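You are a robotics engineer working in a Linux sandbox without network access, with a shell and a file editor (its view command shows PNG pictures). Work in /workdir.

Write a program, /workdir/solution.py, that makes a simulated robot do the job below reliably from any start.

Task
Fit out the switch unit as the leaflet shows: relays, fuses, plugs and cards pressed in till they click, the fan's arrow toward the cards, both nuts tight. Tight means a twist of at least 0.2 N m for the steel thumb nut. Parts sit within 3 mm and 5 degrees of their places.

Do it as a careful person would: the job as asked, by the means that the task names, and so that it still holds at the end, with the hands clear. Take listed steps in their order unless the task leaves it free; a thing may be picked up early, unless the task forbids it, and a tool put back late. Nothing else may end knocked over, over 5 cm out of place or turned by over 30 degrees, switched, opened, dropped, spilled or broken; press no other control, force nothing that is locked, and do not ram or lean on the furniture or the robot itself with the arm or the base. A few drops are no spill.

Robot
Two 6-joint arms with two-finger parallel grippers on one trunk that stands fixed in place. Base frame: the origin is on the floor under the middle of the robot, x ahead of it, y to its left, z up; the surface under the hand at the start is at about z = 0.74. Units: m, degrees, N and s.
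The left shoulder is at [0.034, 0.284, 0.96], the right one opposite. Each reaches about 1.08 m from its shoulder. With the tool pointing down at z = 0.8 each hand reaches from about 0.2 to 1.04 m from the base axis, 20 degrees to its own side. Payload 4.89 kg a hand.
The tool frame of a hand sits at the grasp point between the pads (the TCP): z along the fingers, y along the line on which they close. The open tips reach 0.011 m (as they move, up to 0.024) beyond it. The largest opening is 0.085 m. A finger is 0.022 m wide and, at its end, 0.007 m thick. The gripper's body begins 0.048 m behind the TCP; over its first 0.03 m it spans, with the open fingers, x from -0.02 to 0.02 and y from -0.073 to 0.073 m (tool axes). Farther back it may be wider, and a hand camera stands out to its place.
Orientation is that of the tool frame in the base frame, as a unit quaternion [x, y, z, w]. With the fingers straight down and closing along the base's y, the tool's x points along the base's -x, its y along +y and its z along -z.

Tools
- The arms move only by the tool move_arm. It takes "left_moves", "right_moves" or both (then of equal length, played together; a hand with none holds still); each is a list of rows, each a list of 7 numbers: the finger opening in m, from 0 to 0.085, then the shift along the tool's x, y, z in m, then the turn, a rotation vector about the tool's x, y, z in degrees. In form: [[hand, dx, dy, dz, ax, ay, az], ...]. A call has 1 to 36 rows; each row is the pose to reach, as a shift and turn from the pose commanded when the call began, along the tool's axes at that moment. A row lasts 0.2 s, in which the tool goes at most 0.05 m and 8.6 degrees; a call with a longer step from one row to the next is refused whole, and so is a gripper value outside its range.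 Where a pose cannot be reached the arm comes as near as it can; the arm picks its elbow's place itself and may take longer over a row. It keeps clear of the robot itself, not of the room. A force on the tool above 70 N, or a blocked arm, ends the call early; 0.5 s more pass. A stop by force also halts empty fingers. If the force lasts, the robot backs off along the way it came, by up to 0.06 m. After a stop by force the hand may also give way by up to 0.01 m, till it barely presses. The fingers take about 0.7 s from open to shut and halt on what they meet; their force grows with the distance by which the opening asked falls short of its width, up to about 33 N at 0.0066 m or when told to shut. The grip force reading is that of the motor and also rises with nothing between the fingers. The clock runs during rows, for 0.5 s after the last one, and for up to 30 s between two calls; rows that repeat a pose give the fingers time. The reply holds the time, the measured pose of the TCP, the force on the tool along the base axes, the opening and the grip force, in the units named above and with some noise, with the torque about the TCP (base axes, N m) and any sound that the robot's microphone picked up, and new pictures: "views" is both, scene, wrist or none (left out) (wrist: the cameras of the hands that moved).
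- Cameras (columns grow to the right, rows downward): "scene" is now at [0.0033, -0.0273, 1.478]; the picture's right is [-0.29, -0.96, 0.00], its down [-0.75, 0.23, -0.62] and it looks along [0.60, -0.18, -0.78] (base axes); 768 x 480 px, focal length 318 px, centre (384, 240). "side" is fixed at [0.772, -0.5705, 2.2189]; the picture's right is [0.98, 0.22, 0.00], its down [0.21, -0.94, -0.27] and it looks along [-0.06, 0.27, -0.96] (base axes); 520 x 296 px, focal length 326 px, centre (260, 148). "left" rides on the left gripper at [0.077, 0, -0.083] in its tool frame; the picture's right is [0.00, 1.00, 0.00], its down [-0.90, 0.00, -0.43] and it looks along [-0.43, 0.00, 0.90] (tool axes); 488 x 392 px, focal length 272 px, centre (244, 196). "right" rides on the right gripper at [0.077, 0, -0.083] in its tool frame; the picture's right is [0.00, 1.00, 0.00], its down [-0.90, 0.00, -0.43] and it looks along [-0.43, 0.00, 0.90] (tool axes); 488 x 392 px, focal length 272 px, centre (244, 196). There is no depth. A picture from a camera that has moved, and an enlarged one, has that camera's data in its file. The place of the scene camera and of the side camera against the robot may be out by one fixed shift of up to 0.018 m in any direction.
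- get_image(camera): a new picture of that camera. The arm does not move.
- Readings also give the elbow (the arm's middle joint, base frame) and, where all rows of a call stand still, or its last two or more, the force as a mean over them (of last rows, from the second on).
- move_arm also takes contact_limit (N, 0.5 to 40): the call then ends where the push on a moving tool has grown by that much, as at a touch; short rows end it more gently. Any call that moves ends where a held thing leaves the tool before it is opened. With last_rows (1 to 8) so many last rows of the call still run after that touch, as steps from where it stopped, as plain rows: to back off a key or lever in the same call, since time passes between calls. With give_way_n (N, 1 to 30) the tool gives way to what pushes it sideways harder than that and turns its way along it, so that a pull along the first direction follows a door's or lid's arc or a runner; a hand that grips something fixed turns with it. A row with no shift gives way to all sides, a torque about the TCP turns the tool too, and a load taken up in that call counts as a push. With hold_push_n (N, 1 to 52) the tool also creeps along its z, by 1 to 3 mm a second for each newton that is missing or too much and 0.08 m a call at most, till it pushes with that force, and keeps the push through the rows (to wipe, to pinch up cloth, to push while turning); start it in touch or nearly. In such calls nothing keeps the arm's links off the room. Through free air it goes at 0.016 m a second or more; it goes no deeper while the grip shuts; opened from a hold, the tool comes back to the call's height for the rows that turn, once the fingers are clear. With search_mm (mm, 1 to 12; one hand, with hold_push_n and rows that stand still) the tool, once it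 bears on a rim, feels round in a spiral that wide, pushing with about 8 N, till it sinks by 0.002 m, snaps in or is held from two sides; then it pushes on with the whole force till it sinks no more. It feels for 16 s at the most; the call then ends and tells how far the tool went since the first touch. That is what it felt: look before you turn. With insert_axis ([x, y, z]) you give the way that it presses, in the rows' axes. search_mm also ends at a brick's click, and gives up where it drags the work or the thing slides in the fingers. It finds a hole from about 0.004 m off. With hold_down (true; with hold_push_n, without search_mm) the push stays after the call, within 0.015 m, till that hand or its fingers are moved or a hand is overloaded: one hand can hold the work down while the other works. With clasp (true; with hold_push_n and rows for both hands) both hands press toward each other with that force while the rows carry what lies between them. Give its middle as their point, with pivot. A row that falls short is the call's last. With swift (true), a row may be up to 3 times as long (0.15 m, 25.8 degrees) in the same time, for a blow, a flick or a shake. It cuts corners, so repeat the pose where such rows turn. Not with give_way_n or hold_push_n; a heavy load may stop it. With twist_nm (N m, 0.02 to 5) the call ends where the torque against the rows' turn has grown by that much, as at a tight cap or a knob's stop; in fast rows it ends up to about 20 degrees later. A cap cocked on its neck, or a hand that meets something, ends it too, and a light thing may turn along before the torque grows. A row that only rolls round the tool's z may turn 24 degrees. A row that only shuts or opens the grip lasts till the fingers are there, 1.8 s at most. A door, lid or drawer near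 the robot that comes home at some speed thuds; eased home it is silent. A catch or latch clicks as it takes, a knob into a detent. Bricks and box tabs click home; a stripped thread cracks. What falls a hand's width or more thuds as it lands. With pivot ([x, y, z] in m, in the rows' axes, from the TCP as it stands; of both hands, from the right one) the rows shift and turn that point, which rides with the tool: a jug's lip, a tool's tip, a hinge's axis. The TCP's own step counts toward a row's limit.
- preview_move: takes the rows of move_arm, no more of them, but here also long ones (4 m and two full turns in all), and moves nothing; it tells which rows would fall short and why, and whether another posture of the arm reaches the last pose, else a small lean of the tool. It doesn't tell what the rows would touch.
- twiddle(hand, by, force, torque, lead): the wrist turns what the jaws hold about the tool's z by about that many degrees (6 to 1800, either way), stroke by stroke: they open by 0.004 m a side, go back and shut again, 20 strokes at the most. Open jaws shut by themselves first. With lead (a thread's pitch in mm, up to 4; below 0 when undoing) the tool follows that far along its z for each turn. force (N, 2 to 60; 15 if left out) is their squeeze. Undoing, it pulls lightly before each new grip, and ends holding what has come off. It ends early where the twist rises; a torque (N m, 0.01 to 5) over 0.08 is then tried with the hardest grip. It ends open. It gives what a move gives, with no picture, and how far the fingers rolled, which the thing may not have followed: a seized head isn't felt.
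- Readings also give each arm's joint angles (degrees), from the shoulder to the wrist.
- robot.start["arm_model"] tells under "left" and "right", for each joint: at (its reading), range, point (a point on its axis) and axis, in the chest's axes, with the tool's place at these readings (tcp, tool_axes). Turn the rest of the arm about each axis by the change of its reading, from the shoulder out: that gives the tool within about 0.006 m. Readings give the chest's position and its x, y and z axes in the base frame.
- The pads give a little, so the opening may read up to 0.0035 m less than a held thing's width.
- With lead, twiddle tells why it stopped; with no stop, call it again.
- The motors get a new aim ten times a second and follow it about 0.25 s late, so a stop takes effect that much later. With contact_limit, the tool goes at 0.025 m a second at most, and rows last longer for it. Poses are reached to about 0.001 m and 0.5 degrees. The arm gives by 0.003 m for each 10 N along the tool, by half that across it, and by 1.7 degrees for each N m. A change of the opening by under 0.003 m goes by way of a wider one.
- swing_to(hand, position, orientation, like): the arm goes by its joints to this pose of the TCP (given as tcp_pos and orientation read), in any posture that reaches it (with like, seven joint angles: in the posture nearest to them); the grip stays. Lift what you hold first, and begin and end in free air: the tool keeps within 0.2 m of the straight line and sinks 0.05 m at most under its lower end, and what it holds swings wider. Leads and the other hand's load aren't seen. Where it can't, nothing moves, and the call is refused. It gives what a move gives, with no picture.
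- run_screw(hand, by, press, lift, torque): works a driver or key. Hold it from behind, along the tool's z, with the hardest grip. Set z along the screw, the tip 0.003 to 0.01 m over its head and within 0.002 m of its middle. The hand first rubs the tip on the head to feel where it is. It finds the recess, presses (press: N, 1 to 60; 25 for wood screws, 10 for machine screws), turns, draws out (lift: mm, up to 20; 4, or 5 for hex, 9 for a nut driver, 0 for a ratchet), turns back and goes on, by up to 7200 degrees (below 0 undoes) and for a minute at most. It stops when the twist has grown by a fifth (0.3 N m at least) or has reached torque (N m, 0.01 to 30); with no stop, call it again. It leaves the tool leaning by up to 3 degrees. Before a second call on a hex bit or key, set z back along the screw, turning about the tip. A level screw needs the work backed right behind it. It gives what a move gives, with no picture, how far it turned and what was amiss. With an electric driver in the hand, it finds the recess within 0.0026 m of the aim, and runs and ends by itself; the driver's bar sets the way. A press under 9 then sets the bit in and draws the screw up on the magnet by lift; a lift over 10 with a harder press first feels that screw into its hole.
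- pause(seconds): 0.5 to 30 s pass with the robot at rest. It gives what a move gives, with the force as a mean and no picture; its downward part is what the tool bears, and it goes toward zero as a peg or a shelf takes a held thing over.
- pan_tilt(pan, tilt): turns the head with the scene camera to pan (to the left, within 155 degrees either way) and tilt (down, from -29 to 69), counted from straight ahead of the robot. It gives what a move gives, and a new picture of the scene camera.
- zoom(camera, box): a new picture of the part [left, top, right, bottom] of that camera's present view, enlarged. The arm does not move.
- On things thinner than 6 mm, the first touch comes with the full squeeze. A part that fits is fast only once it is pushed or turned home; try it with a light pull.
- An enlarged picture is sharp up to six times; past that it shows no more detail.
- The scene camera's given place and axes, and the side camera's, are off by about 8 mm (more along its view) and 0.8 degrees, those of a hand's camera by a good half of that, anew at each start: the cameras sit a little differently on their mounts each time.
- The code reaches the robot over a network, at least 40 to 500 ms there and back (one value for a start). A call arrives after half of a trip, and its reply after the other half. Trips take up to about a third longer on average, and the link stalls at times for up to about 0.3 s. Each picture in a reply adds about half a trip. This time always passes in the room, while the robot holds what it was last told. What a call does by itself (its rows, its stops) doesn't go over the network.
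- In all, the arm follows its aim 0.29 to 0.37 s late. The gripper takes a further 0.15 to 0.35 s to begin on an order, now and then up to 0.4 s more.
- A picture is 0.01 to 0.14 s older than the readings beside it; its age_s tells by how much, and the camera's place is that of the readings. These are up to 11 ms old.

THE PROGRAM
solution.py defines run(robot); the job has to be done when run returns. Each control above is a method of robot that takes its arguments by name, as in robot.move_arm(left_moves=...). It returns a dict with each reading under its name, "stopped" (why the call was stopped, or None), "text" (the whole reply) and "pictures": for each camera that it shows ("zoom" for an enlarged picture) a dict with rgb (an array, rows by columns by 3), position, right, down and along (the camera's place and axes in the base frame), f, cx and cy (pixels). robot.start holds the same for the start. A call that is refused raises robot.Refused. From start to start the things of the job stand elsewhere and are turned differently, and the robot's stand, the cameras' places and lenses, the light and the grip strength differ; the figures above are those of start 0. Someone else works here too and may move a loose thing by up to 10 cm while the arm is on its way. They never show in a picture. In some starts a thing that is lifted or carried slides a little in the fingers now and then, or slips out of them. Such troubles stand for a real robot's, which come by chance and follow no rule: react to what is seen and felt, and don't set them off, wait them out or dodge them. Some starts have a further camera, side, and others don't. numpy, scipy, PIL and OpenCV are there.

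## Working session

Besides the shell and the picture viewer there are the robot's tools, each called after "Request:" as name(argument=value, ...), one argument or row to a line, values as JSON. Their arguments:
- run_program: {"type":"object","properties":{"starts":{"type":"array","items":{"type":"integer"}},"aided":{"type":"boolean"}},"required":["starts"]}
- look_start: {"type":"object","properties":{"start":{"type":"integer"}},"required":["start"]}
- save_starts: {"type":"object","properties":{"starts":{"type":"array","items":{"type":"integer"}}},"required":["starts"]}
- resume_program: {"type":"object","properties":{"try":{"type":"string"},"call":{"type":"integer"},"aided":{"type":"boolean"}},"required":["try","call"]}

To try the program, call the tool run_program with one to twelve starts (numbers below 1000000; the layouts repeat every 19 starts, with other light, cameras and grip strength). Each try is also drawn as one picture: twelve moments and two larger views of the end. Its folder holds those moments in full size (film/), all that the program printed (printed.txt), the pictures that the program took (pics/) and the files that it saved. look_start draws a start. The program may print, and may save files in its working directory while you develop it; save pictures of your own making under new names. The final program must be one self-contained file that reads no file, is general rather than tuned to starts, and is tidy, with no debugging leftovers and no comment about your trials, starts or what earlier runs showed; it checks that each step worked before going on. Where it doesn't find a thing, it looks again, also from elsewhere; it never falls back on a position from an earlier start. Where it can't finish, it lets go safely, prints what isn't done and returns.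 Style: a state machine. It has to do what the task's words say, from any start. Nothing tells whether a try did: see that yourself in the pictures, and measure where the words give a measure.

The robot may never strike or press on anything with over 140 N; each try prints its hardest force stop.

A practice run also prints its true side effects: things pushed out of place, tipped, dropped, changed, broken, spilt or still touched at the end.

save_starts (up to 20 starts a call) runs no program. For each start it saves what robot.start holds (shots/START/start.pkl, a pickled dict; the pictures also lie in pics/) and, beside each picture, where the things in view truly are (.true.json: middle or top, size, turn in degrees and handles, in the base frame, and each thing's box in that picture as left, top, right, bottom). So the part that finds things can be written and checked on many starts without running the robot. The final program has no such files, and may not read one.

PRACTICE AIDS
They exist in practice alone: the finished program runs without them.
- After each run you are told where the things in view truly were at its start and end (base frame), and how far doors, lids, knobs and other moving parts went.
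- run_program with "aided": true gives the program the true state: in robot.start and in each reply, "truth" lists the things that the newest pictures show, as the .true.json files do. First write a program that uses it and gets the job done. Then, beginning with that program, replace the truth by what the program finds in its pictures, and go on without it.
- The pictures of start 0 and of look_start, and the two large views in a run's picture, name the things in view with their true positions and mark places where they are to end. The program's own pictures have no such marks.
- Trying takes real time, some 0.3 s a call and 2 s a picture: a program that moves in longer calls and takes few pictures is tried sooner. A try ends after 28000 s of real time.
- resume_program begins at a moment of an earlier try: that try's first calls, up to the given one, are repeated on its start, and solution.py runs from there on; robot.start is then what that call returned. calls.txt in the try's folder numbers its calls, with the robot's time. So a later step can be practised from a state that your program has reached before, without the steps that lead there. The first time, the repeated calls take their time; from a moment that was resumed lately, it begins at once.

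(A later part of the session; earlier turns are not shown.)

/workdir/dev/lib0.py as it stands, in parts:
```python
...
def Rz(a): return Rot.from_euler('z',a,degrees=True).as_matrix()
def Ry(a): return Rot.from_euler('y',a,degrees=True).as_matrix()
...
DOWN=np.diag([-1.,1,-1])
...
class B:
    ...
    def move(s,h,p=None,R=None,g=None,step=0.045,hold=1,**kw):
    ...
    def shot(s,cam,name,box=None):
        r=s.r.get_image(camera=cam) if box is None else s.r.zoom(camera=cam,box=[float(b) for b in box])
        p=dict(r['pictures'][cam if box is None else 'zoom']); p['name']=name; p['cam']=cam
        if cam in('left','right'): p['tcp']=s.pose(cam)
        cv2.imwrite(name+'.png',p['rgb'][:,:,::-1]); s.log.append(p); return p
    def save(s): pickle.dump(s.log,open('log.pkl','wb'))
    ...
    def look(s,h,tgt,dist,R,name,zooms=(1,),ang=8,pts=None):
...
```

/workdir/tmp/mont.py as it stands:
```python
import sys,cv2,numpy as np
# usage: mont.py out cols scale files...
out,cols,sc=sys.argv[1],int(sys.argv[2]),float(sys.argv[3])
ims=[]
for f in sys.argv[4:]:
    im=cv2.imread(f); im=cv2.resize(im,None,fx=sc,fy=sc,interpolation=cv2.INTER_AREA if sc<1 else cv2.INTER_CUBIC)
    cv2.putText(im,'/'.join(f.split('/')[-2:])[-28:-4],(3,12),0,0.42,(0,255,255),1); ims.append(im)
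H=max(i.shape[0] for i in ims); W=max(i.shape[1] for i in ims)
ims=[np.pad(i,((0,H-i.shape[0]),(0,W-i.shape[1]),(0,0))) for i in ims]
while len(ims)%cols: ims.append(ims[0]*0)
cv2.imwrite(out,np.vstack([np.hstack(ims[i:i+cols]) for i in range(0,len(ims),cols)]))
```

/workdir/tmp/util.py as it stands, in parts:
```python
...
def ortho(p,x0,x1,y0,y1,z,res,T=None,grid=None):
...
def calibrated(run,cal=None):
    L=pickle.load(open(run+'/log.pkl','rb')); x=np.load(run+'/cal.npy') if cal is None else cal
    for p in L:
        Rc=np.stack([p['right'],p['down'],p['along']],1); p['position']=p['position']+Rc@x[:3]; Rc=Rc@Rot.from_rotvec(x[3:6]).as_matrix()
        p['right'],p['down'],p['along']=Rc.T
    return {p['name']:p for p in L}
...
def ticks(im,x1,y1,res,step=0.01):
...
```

View /workdir/tmp/a.png

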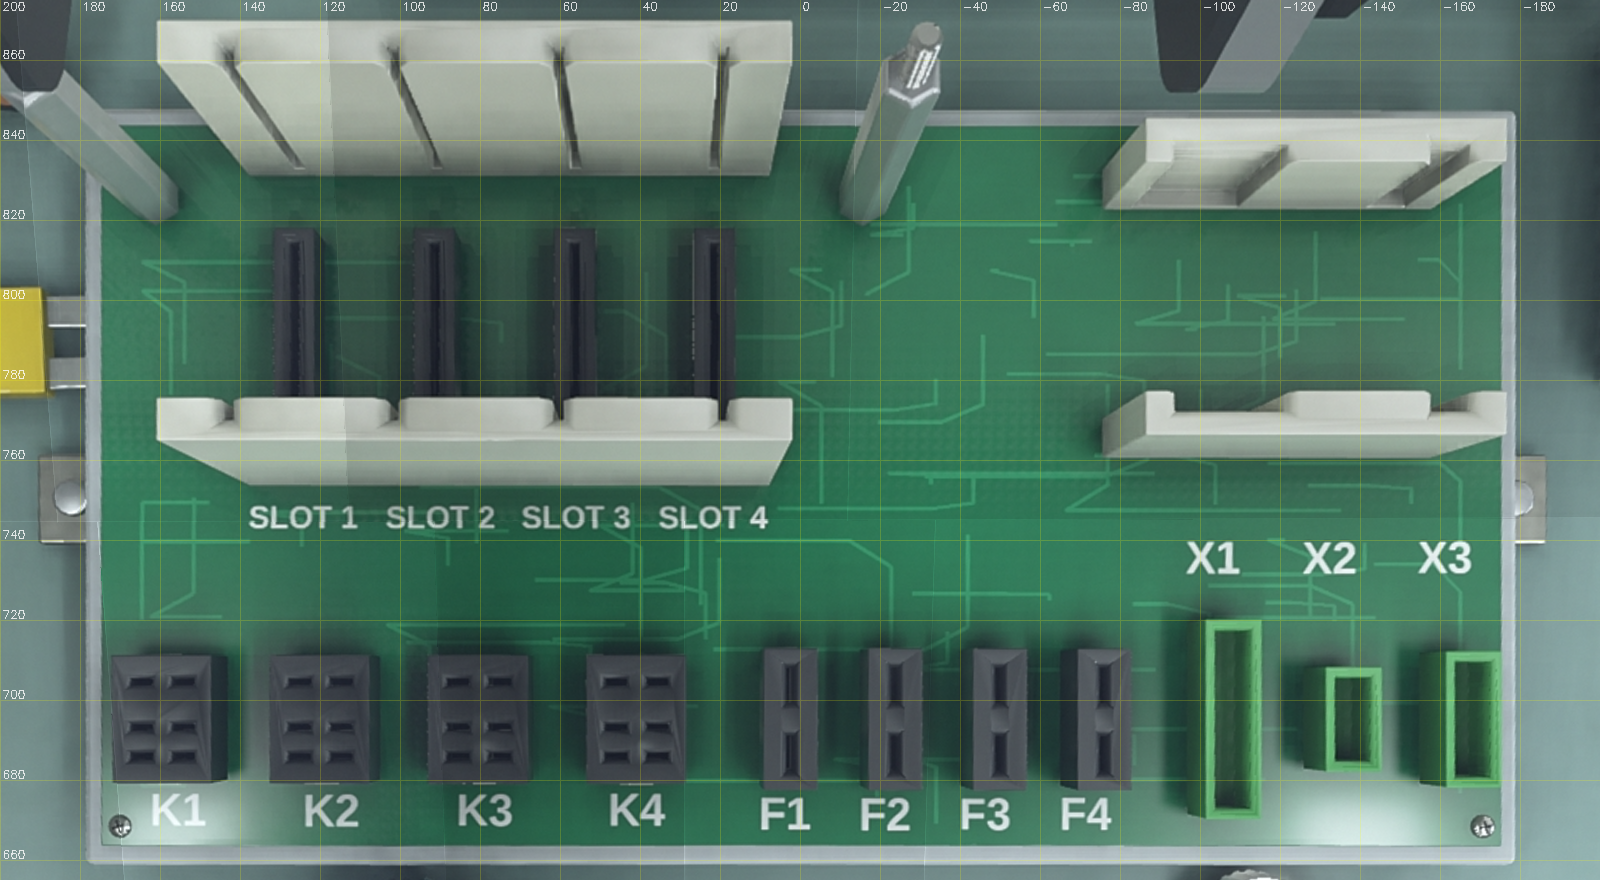

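```bash
cd /workdir; cat > dev/e4.py <<'EOF'
def run(robot):
    b=B(robot)
    b.move('right',[0.4,-0.65,1.15],DOWN)
    def L(h,name,tgt,views,z=4,pts=None):
        for i,(dist,yaw,tilt) in enumerate(views):
            b.look(h,tgt,dist,Rz(yaw)@Ry(tilt)@DOWN,f'{name}{i}',zooms=(z,),pts=pts)
    L('left','rel',(0.588,0.416,0.763),[(0.2,0,20),(0.25,0,-45),(0.25,-90,-40),(0.25,-45,-20),(0.24,90,-30)],z=4,pts=[(0.588,0.416,0.763),(0.643,0.409,0.744)])
    L('left','sp',(0.572,0.16,0.758),[(0.2,0,20),(0.25,-30,-45),(0.25,60,-40),(0.25,-75,-20)],z=4.5,pts=[(0.572,0.16,0.758),(0.636,0.264,0.744)])
    L('left','lp',(0.895,0.375,0.758),[(0.22,0,0),(0.3,-32,-30),(0.3,58,-20),(0.3,0,-20)],z=4.5,pts=[(0.896,0.341,0.758),(0.893,0.409,0.758)])
    L('left','hold',(0.74,0.32,0.755),[(0.25,0,20),(0.3,0,-30),(0.27,-80,0)],z=1.5)
    b.move('left',[0.45,0.6,1.15],DOWN)
    row=[(0.70,y,0.77) for y in (0.0,-0.06,-0.12)]
    for i,(dist,yaw,tilt) in enumerate([(0.27,0,0),(0.27,70,0),(0.27,-70,0),(0.27,0,-30)]):
        b.look('right',(0.72,-0.08,0.76),dist,Rz(yaw)@Ry(tilt)@DOWN,f'ru{i}',zooms=(3,),pts=row[1:])
    L('right','rack',(0.832,-0.31,0.79),[(0.25,0,15),(0.3,0,-35),(0.3,80,-25),(0.3,-80,-20),(0.28,40,-10)],z=2.5,pts=[(0.832,-0.26,0.79),(0.832,-0.36,0.79)])
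    L('right','fan',(0.728,-0.496,0.77),[(0.22,0,20),(0.27,45,-35),(0.27,-45,-35),(0.25,0,-20)],z=2.7)
    L('right','bar',(0.692,-0.336,0.745),[(0.22,0,20),(0.27,0,-35),(0.27,70,-15)],z=3,pts=[(0.692,-0.25,0.745),(0.692,-0.42,0.745)])
    L('right','nut',(0.592,-0.285,0.745),[(0.2,0,20),(0.22,0,-45),(0.22,70,-20)],z=5)
    b.move('right',[0.5,-0.1,0.95],Rz(0)@DOWN)
    b.look('left',(0.5,-0.1,1.03),0.33,Rz(-90)@Ry(-65)@DOWN,'gripA',zooms=(1.5,))
    b.move('right',None,Rz(90)@DOWN); b.shot('left','gripB',[81,65,407,327]);b.shot('left','gripB1')
    for g in (0.04,0.02,0.0):
        b.move('right',g=g,hold=4); print(g,b.last['right_grip_width'],b.last['right_grasp_force']); b.shot('left',f'gripC{g}',[81,65,407,327]); b.shot('right',f'own{g}')
    b.save()
EOF
cat dev/lib0.py dev/e4.py > solution.py
```

```text
(no output)
```

Request:
run_program(
  starts=[4],
  aided=true,
)

```text
start 4: the program ran to its end; ended at 149 s after 148 calls; force stops 0; side effects: none; picture: runs/006_start4/film.png
truly, at the start (base frame, m): black fan cassette middle [0.728, -0.496, 0.77], turned -135.0 degrees; grey air filter middle [0.832, -0.385, 0.774], turned -90.0 degrees; blue retaining bar middle [0.692, -0.336, 0.745], turned -89.0 degrees; orange relay middle [0.867, 0.207, 0.763], turned -5.0 degrees; blue relay middle [0.637, 0.094, 0.763], turned 60.0 degrees; orange relay middle [0.941, 0.163, 0.763], turned -139.0 degrees; blue relay middle [0.588, 0.416, 0.763], turned 179.0 degrees; orange blade fuse middle [0.553, 0.038, 0.744], turned 24.0 degrees; red blade fuse middle [0.643, 0.409, 0.744], turned 152.0 degrees; yellow blade fuse middle [0.796, 0.202, 0.744], turned -88.0 degrees; blue blade fuse middle [0.636, 0.264, 0.744], turned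 2.0 degrees; long link plug middle [0.896, 0.341, 0.758], turned -32.0 degrees; short link plug middle [0.572, 0.16, 0.758], turned -119.0 degrees; medium link plug middle [0.893, 0.409, 0.758], turned 30.0 degrees; red plug-in card middle [0.832, -0.312, 0.789], turned -90.0 degrees; white plug-in card middle [0.832, -0.349, 0.789], turned -90.0 degrees
truly, at the end (base frame, m): black fan cassette middle [0.728, -0.496, 0.77], turned -135.0 degrees; grey air filter middle [0.832, -0.385, 0.774], turned -90.0 degrees; blue retaining bar middle [0.692, -0.336, 0.745], turned -89.0 degrees; orange relay middle [0.867, 0.207, 0.763], turned -5.0 degrees; blue relay middle [0.637, 0.094, 0.763], turned 60.0 degrees; orange relay middle [0.941, 0.163, 0.763], turned -139.0 degrees; blue relay middle [0.588, 0.416, 0.763], turned 179.0 degrees; orange blade fuse middle [0.553, 0.038, 0.744], turned 24.0 degrees; red blade fuse middle [0.643, 0.409, 0.744], turned 152.0 degrees; yellow blade fuse middle [0.796, 0.202, 0.744], turned -88.0 degrees; blue blade fuse middle [0.636, 0.264, 0.744], turned 2.0 degrees; long link plug middle [0.896, 0.341, 0.758], turned -32.0 degrees; short link plug middle [0.572, 0.16, 0.758], turned -119.0 degrees; red plug-in card middle [0.832, -0.312, 0.789], turned -90.0 degrees; white plug-in card middle [0.832, -0.349, 0.789], turned -90.0 degrees; yellow plug-in card middle [0.832, -0.238, 0.789], turned -90.0 degrees
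1] [0.627 0.32  0.924]
hold2 [-1.57 -0.33 -1.7 ] [0.15 0.18 0.02] None [-3.1, 30.1, 0.0, 83.5, 113.5, 90.2, -83.1] [0.739 0.324 0.93 ]
ru0 [ 5.29 -3.4   2.8 ] [0. 0. 0.] None [16.6, 37.1, 0.0, 70.7, 107.7, 90.0, 16.5] [ 0.716 -0.08   0.935]
ru1 [-0.87  2.04  0.3 ] [-0.09 -0.07 -0.05] None [16.8, 36.9, 0.0, 71.4, 108.3, 90.0, -53.4] [ 0.719 -0.084  0.935]
ru2 [ 0.13  0.96 -0.5 ] [ 0.16  0.03 -0.11] None [17.3, 37.5, 0.0, 70.5, 107.9, 90.0, 87.2] [ 0.719 -0.076  0.935]
ru3 [ 0.28  0.6  -1.53] [ 0.39 -0.27  0.13] None [23.7, 25.0, 0.0, 109.6, 162.5, 102.1, 21.0] [ 0.629 -0.08   0.909]
rack0 [-0.99 -0.9   0.84] [-0.33 -0.07 -0.16] None [-1.7, 66.3, 0.0, 13.6, 65.0, 90.1, -1.9] [ 0.874 -0.31   0.94 ]
rack1 [3.02 0.3  0.9 ] [-0.14  0.2  -0.07] None [-2.7, 19.0, 0.0, 114.7, 168.5, 88.3, -2.3] [ 0.705 -0.31   0.949]
rack2 [-1.11  0.63 -1.2 ] [ 0.07 -0.01  0.21] None [-17.1, 36.5, 0.0, 69.7, 102.9, 65.2, -97.7] [ 0.815 -0.406  0.969]
rack3 [-0.98 -0.44 -0.15] [-0.11 -0.38 -0.04] None [10.4, 43.5, 0.0, 56.1, 99.5, 110.3, 90.4] [ 0.818 -0.229  0.976]
rack4 [ 0.71 -1.2  -1.59] [-0.15 -0.31  0.09] None [-6.4, 32.5, 0.0, 75.9, 115.4, 82.5, -45.8] [ 0.802 -0.335  0.97 ]
fan0 [0.24 1.3  4.14] [ 0.4   0.04 -0.28] None [-14.7, 49.0, 0.0, 54.1, 83.7, 95.4, -14.2] [ 0.782 -0.496  0.885]
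fan1 [-1.3   0.1  -1.14] [ 0.17 -0.01  0.47] None [-40.5, 19.5, 0.0, 111.8, 134.7, 55.1, -84.0] [ 0.655 -0.569  0.911]
fan2 [2.   2.1  0.26] [ 0.08 -0.11 -0.4 ] None [-4.2, 20.1, 0.0, 119.2, 167.2, 112.1, 34.9] [ 0.655 -0.423  0.911]
fan3 [-1.45 -0.9  -0.58] [-0.32 -0.28  0.17] None [-22.8, 17.4, 0.0, 113.1, 149.2, 82.0, -21.4] [ 0.677 -0.496  0.917]
bar0 [-1.56 -0.3  -1.36] [0.34 0.15 0.06] None [-3.7, 45.0, 0.0, 65.9, 90.7, 91.6, -3.4] [ 0.746 -0.336  0.86 ]
bar1 [ 2.42 -1.7   0.86] [-0.33  0.09  0.1 ] None [-7.9, 14.5, 0.0, 136.7, 185.8, 85.2, -6.4] [ 0.588 -0.336  0.886]
bar2 [-1.67  2.34 -0.17] [ 0.08  0.05 -0.05] None [-14.9, 20.5, 0.0, 102.7, 124.7, 75.0, -84.8] [ 0.675 -0.382  0.912]
nut0 [ 0.11 -1.3   0.52] [-0.23  0.04 -0.04] None [-0.1, 34.5, 0.0, 87.4, 101.9, 89.9, -0.1] [ 0.645 -0.285  0.84 ]
nut1 [-1.09 -1.   -1.04] [ 0.42  0.08 -0.18] None [0.5, 28.4, 0.0, 150.7, 224.0, 90.8, 0.2] [ 0.51  -0.285  0.842]
nut2 [1.25 1.68 1.52] [ 0.   -0.11 -0.06] None [-12.6, 13.9, 0.0, 121.8, 138.5, 70.1, -82.2] [ 0.581 -0.316  0.868]
gripA [-3.4  -0.61  1.42] [-0.02  0.29  0.11] None [-6.9, -5.0, 0.0, 116.9, 97.8, 26.2, -105.8] [0.5   0.119 1.108]
0.04 0.0405 0.0
0.02 0.0201 0.0
0.0 0.0001 29.6
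```

```bash
cd /workdir/runs/006_start4; python3 ../../tmp/mont.py ../../tmp/a.png 4 0.9 rel{0,1,2,4}_4_0.png rel{0,1,2}_4_1.png sp1_4.5_1.png sp{0,1,2}_4.5_0.png lp0_4.5_0.png lp{1,2}_4.5_0.png lp{0,3}_4.5_1.png
```

```text
(no output)
```

View /workdir/tmp/a.png

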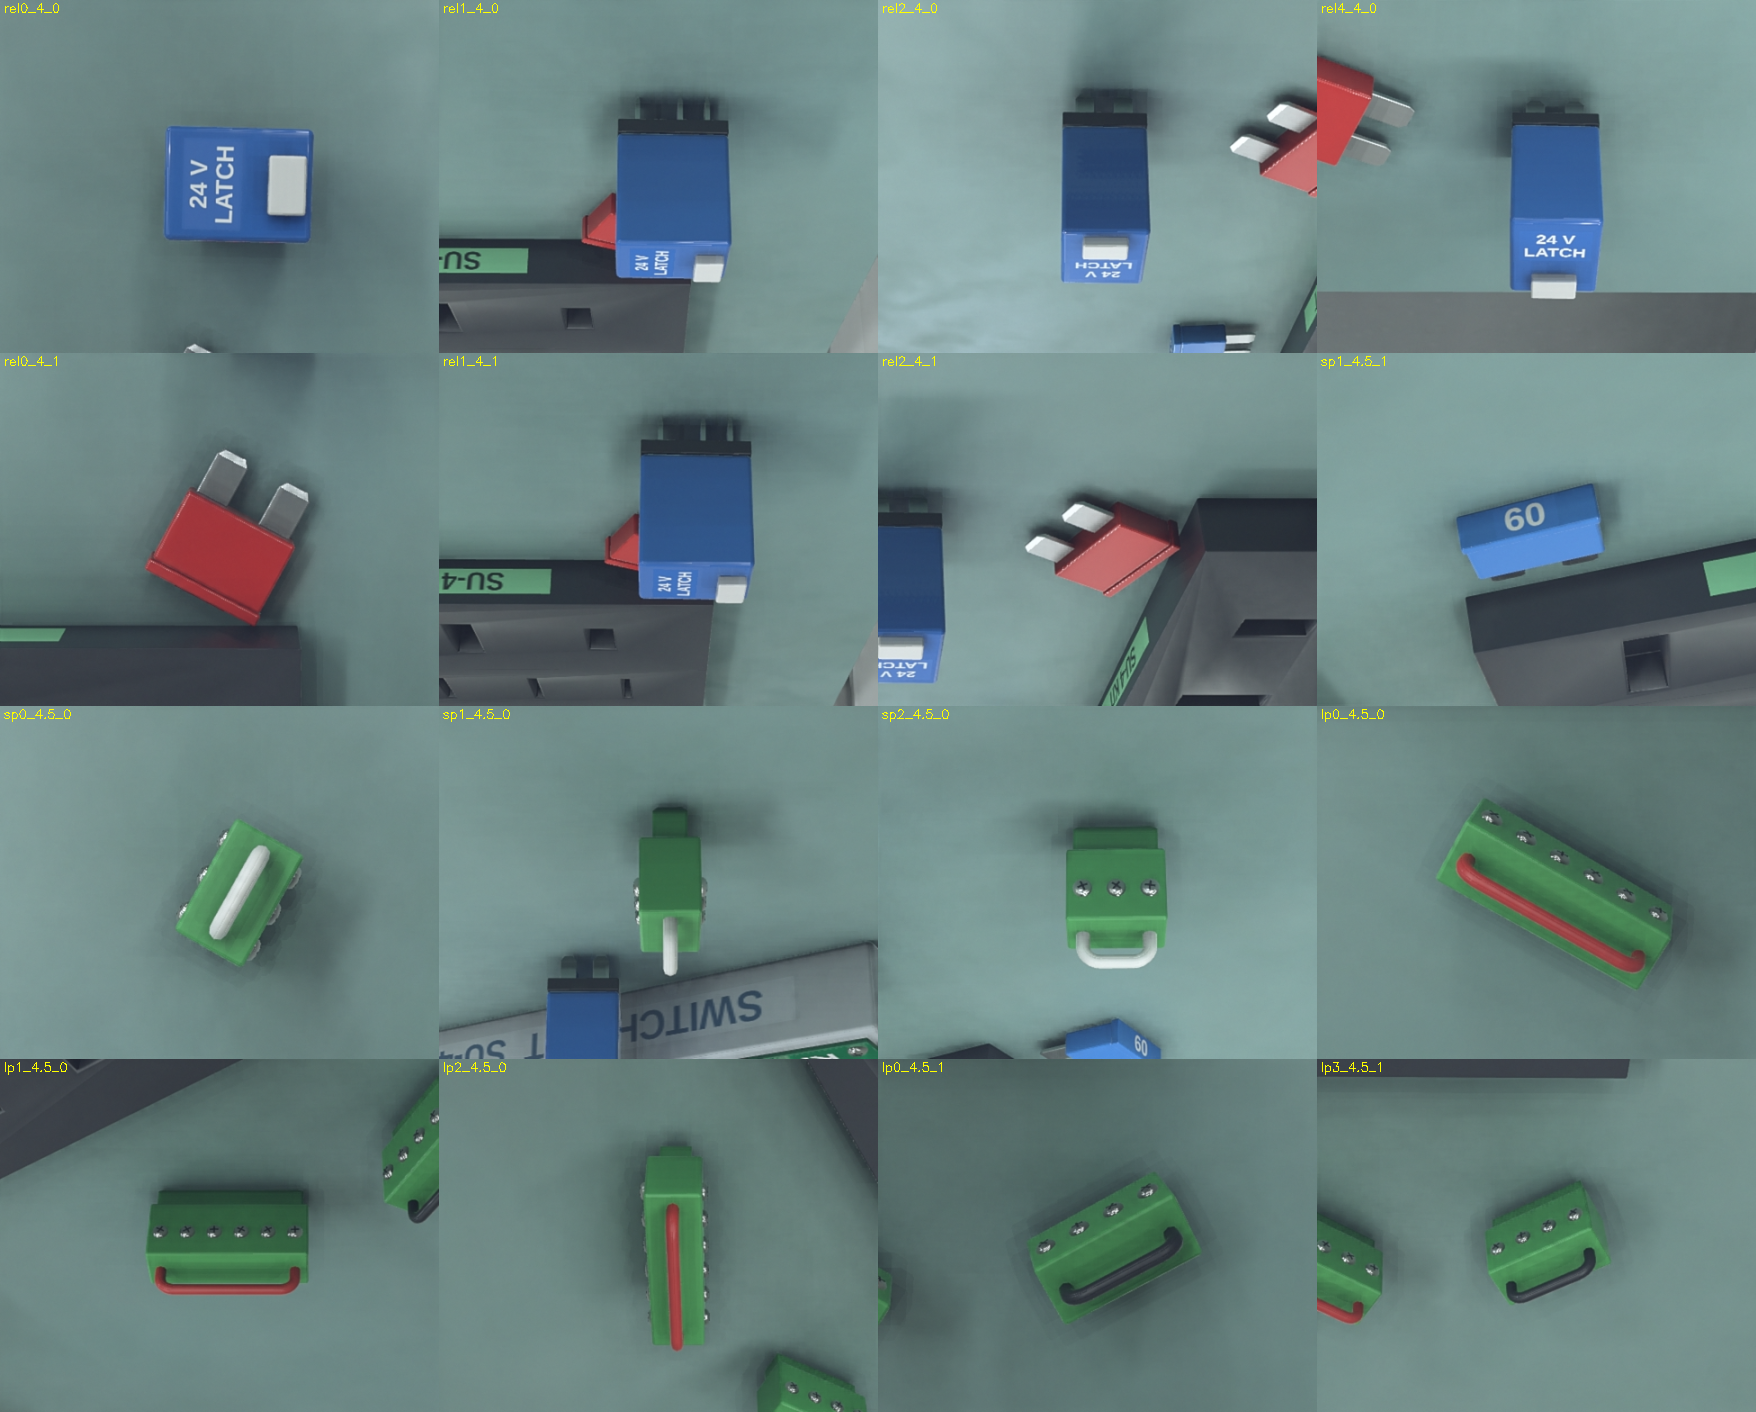

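```bash
cd /workdir/runs/006_start4; python3 ../../tmp/mont.py ../../tmp/a.png 4 0.9 rack0_2.5_0.png rack1_2.5_1.png rack2_2.5_1.png rack3_2.5_0.png fan{0,1,2}_2.7_0.png hold0_1.5_0.png bar{0,1}_3_0.png nut{0,1}_5_0.png gripA_1.5_0.png gripB.png gripC0.02.png own0.02.png
```

```text
(no output)
```

View /workdir/tmp/a.png

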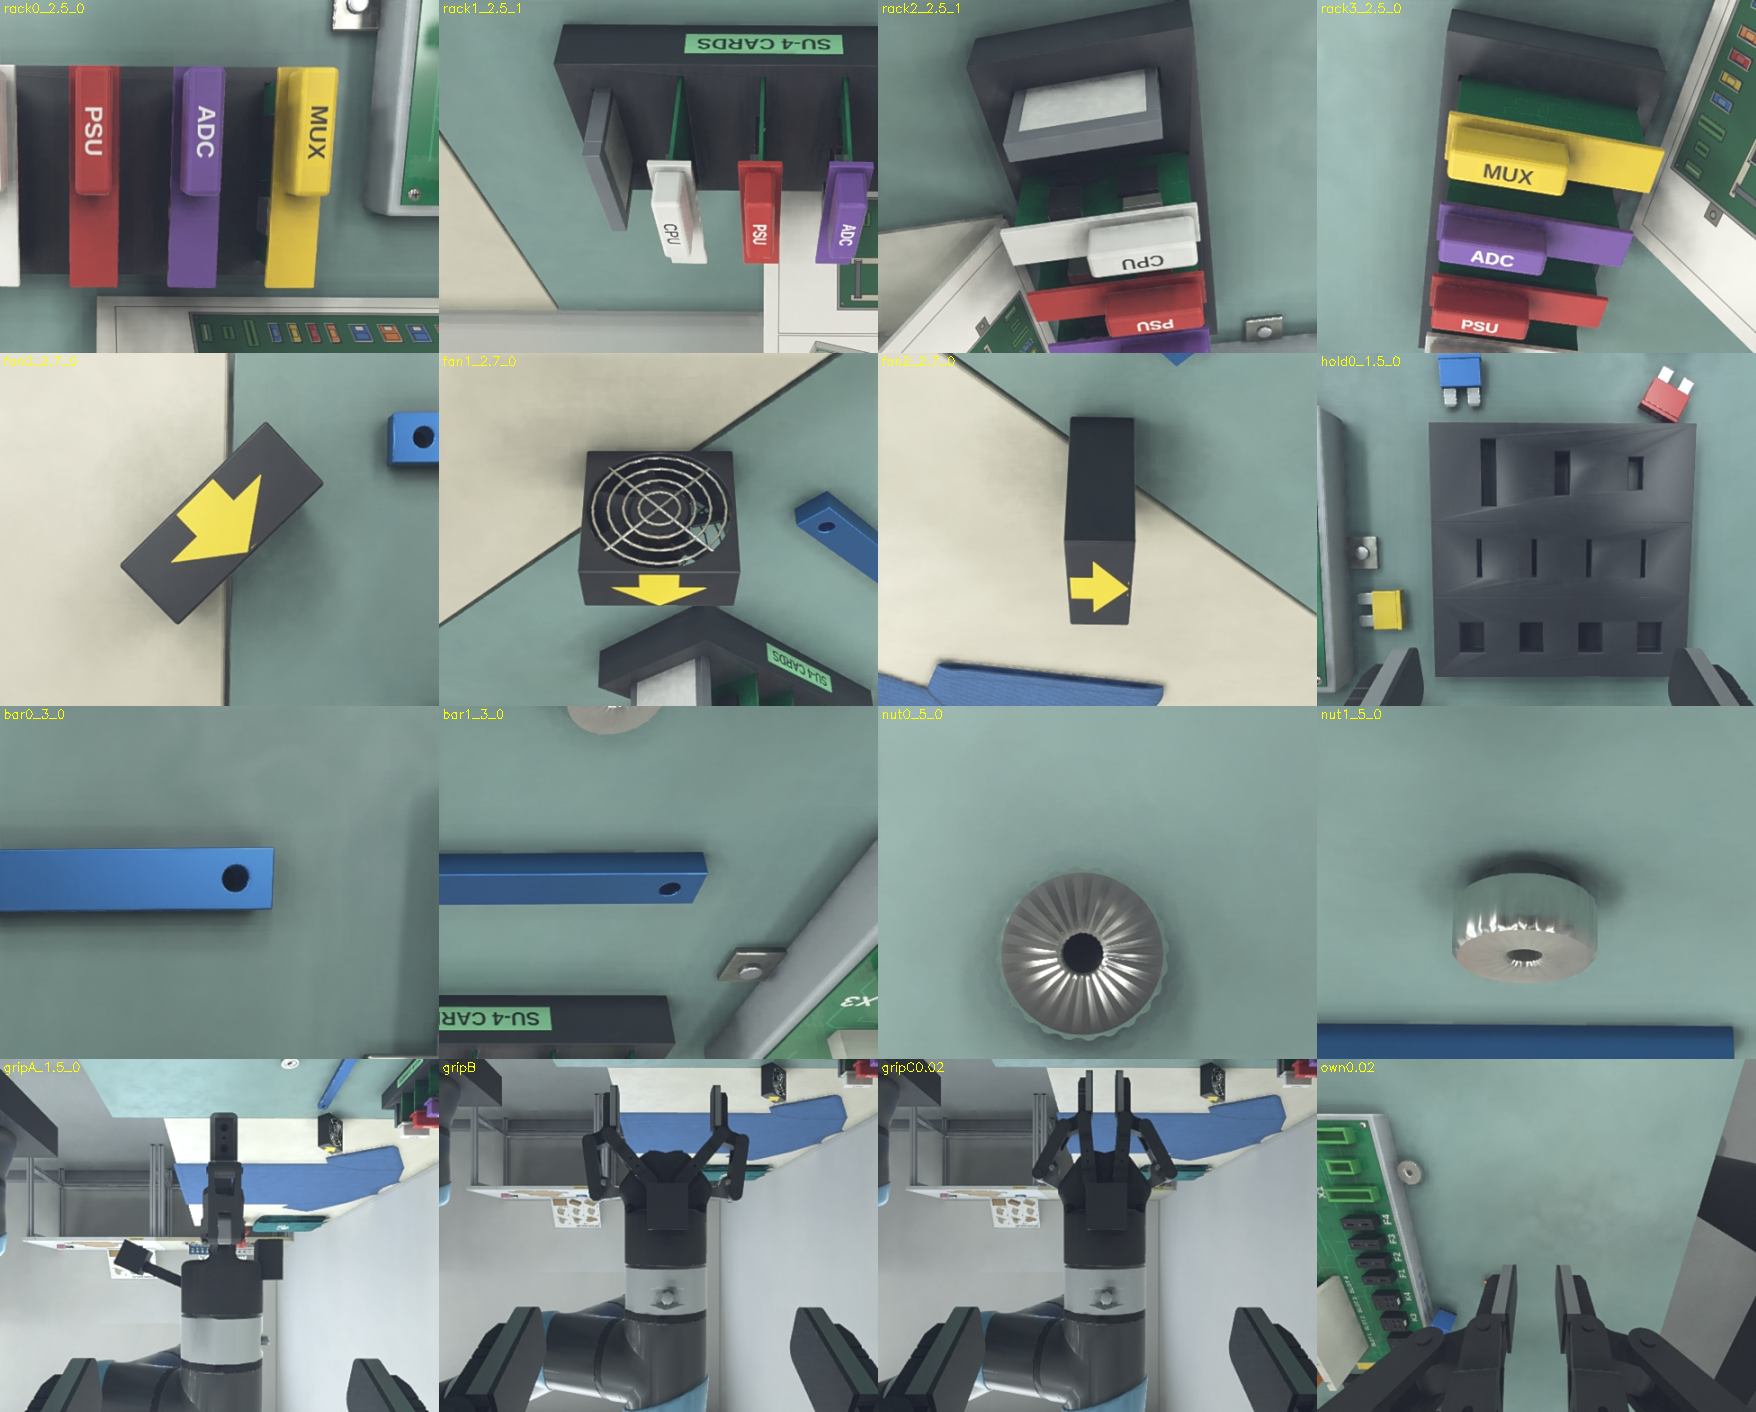

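```bash
cd /workdir; python3 tmp/ba.py runs/006_start4 2>&1 | cut -c1-150 | tail -4 | head -3; cp runs/004_start4/cal.npy runs/006_start4/cal.npy; python3 -c "
import sys; sys.path.insert(0,'tmp')
from util import *
P=calibrated('runs/006_start4')
def side(p,c,yaw,off,w=0.03,z0=0.735,z1=0.795,res=0.00015):
    # vertical plane through c, normal along part x (yaw), offset off
    R=Rz(yaw)@np.array([[0,0,1.],[0,1,0],[1,0,0]]); 
    im=ortho(p,z0-0.74,z1-0.74,-w,w,off,res,T=(R,np.array([c[0],c[1],0.74])))
    return ticks(im,z1-0.74,w,res,0.005)
a=side(P['rel1_4_0'],(0.588,0.416),179,0.011)
b=side(P['rel2_4_0'],(0.588,0.416),89,0.014)
c=side(P['sp2_4.5_0'],(0.572,0.16),-119,0.006)
d=side(P['sp1_4.5_0'],(0.572,0.16),151,0.0115)
e=side(P['rel1_4_0'],(0.588,0.416),179,0.007)
f=ticks(ortho(P['rel0_4_1'],-0.03,0.03,-0.03,0.03,0.748,0.00015,T=(Rz(152),np.array([0.643,0.409,0]))),0.03,0.03,0.00015,0.005)
g=side(P['lp1_4.5_0'],(0.896,0.341),148,0.006)
h=side(P['sp2_4.5_0'],(0.572,0.16),-119,0.0)
def fx(i): return cv2.resize(i,(400,400))
cv2.imwrite('tmp/a.png',np.vstack([np.hstack([fx(i) for i in (a,b,e,f)]),np.hstack([fx(i) for i in (c,d,h,g)])]))
"
```

```text
98 1853
[ -0.89   0.29 -10.84] [-0.448  0.18  -0.211] [0. 0.] median 0.11918279697825482 1.8258931822116644
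[-0.57  0.12 -5.68] [-0.49   0.117 -0.209] [0.0174859  0.01321779] median 0.11693873279080243 1.8432172160949207
```

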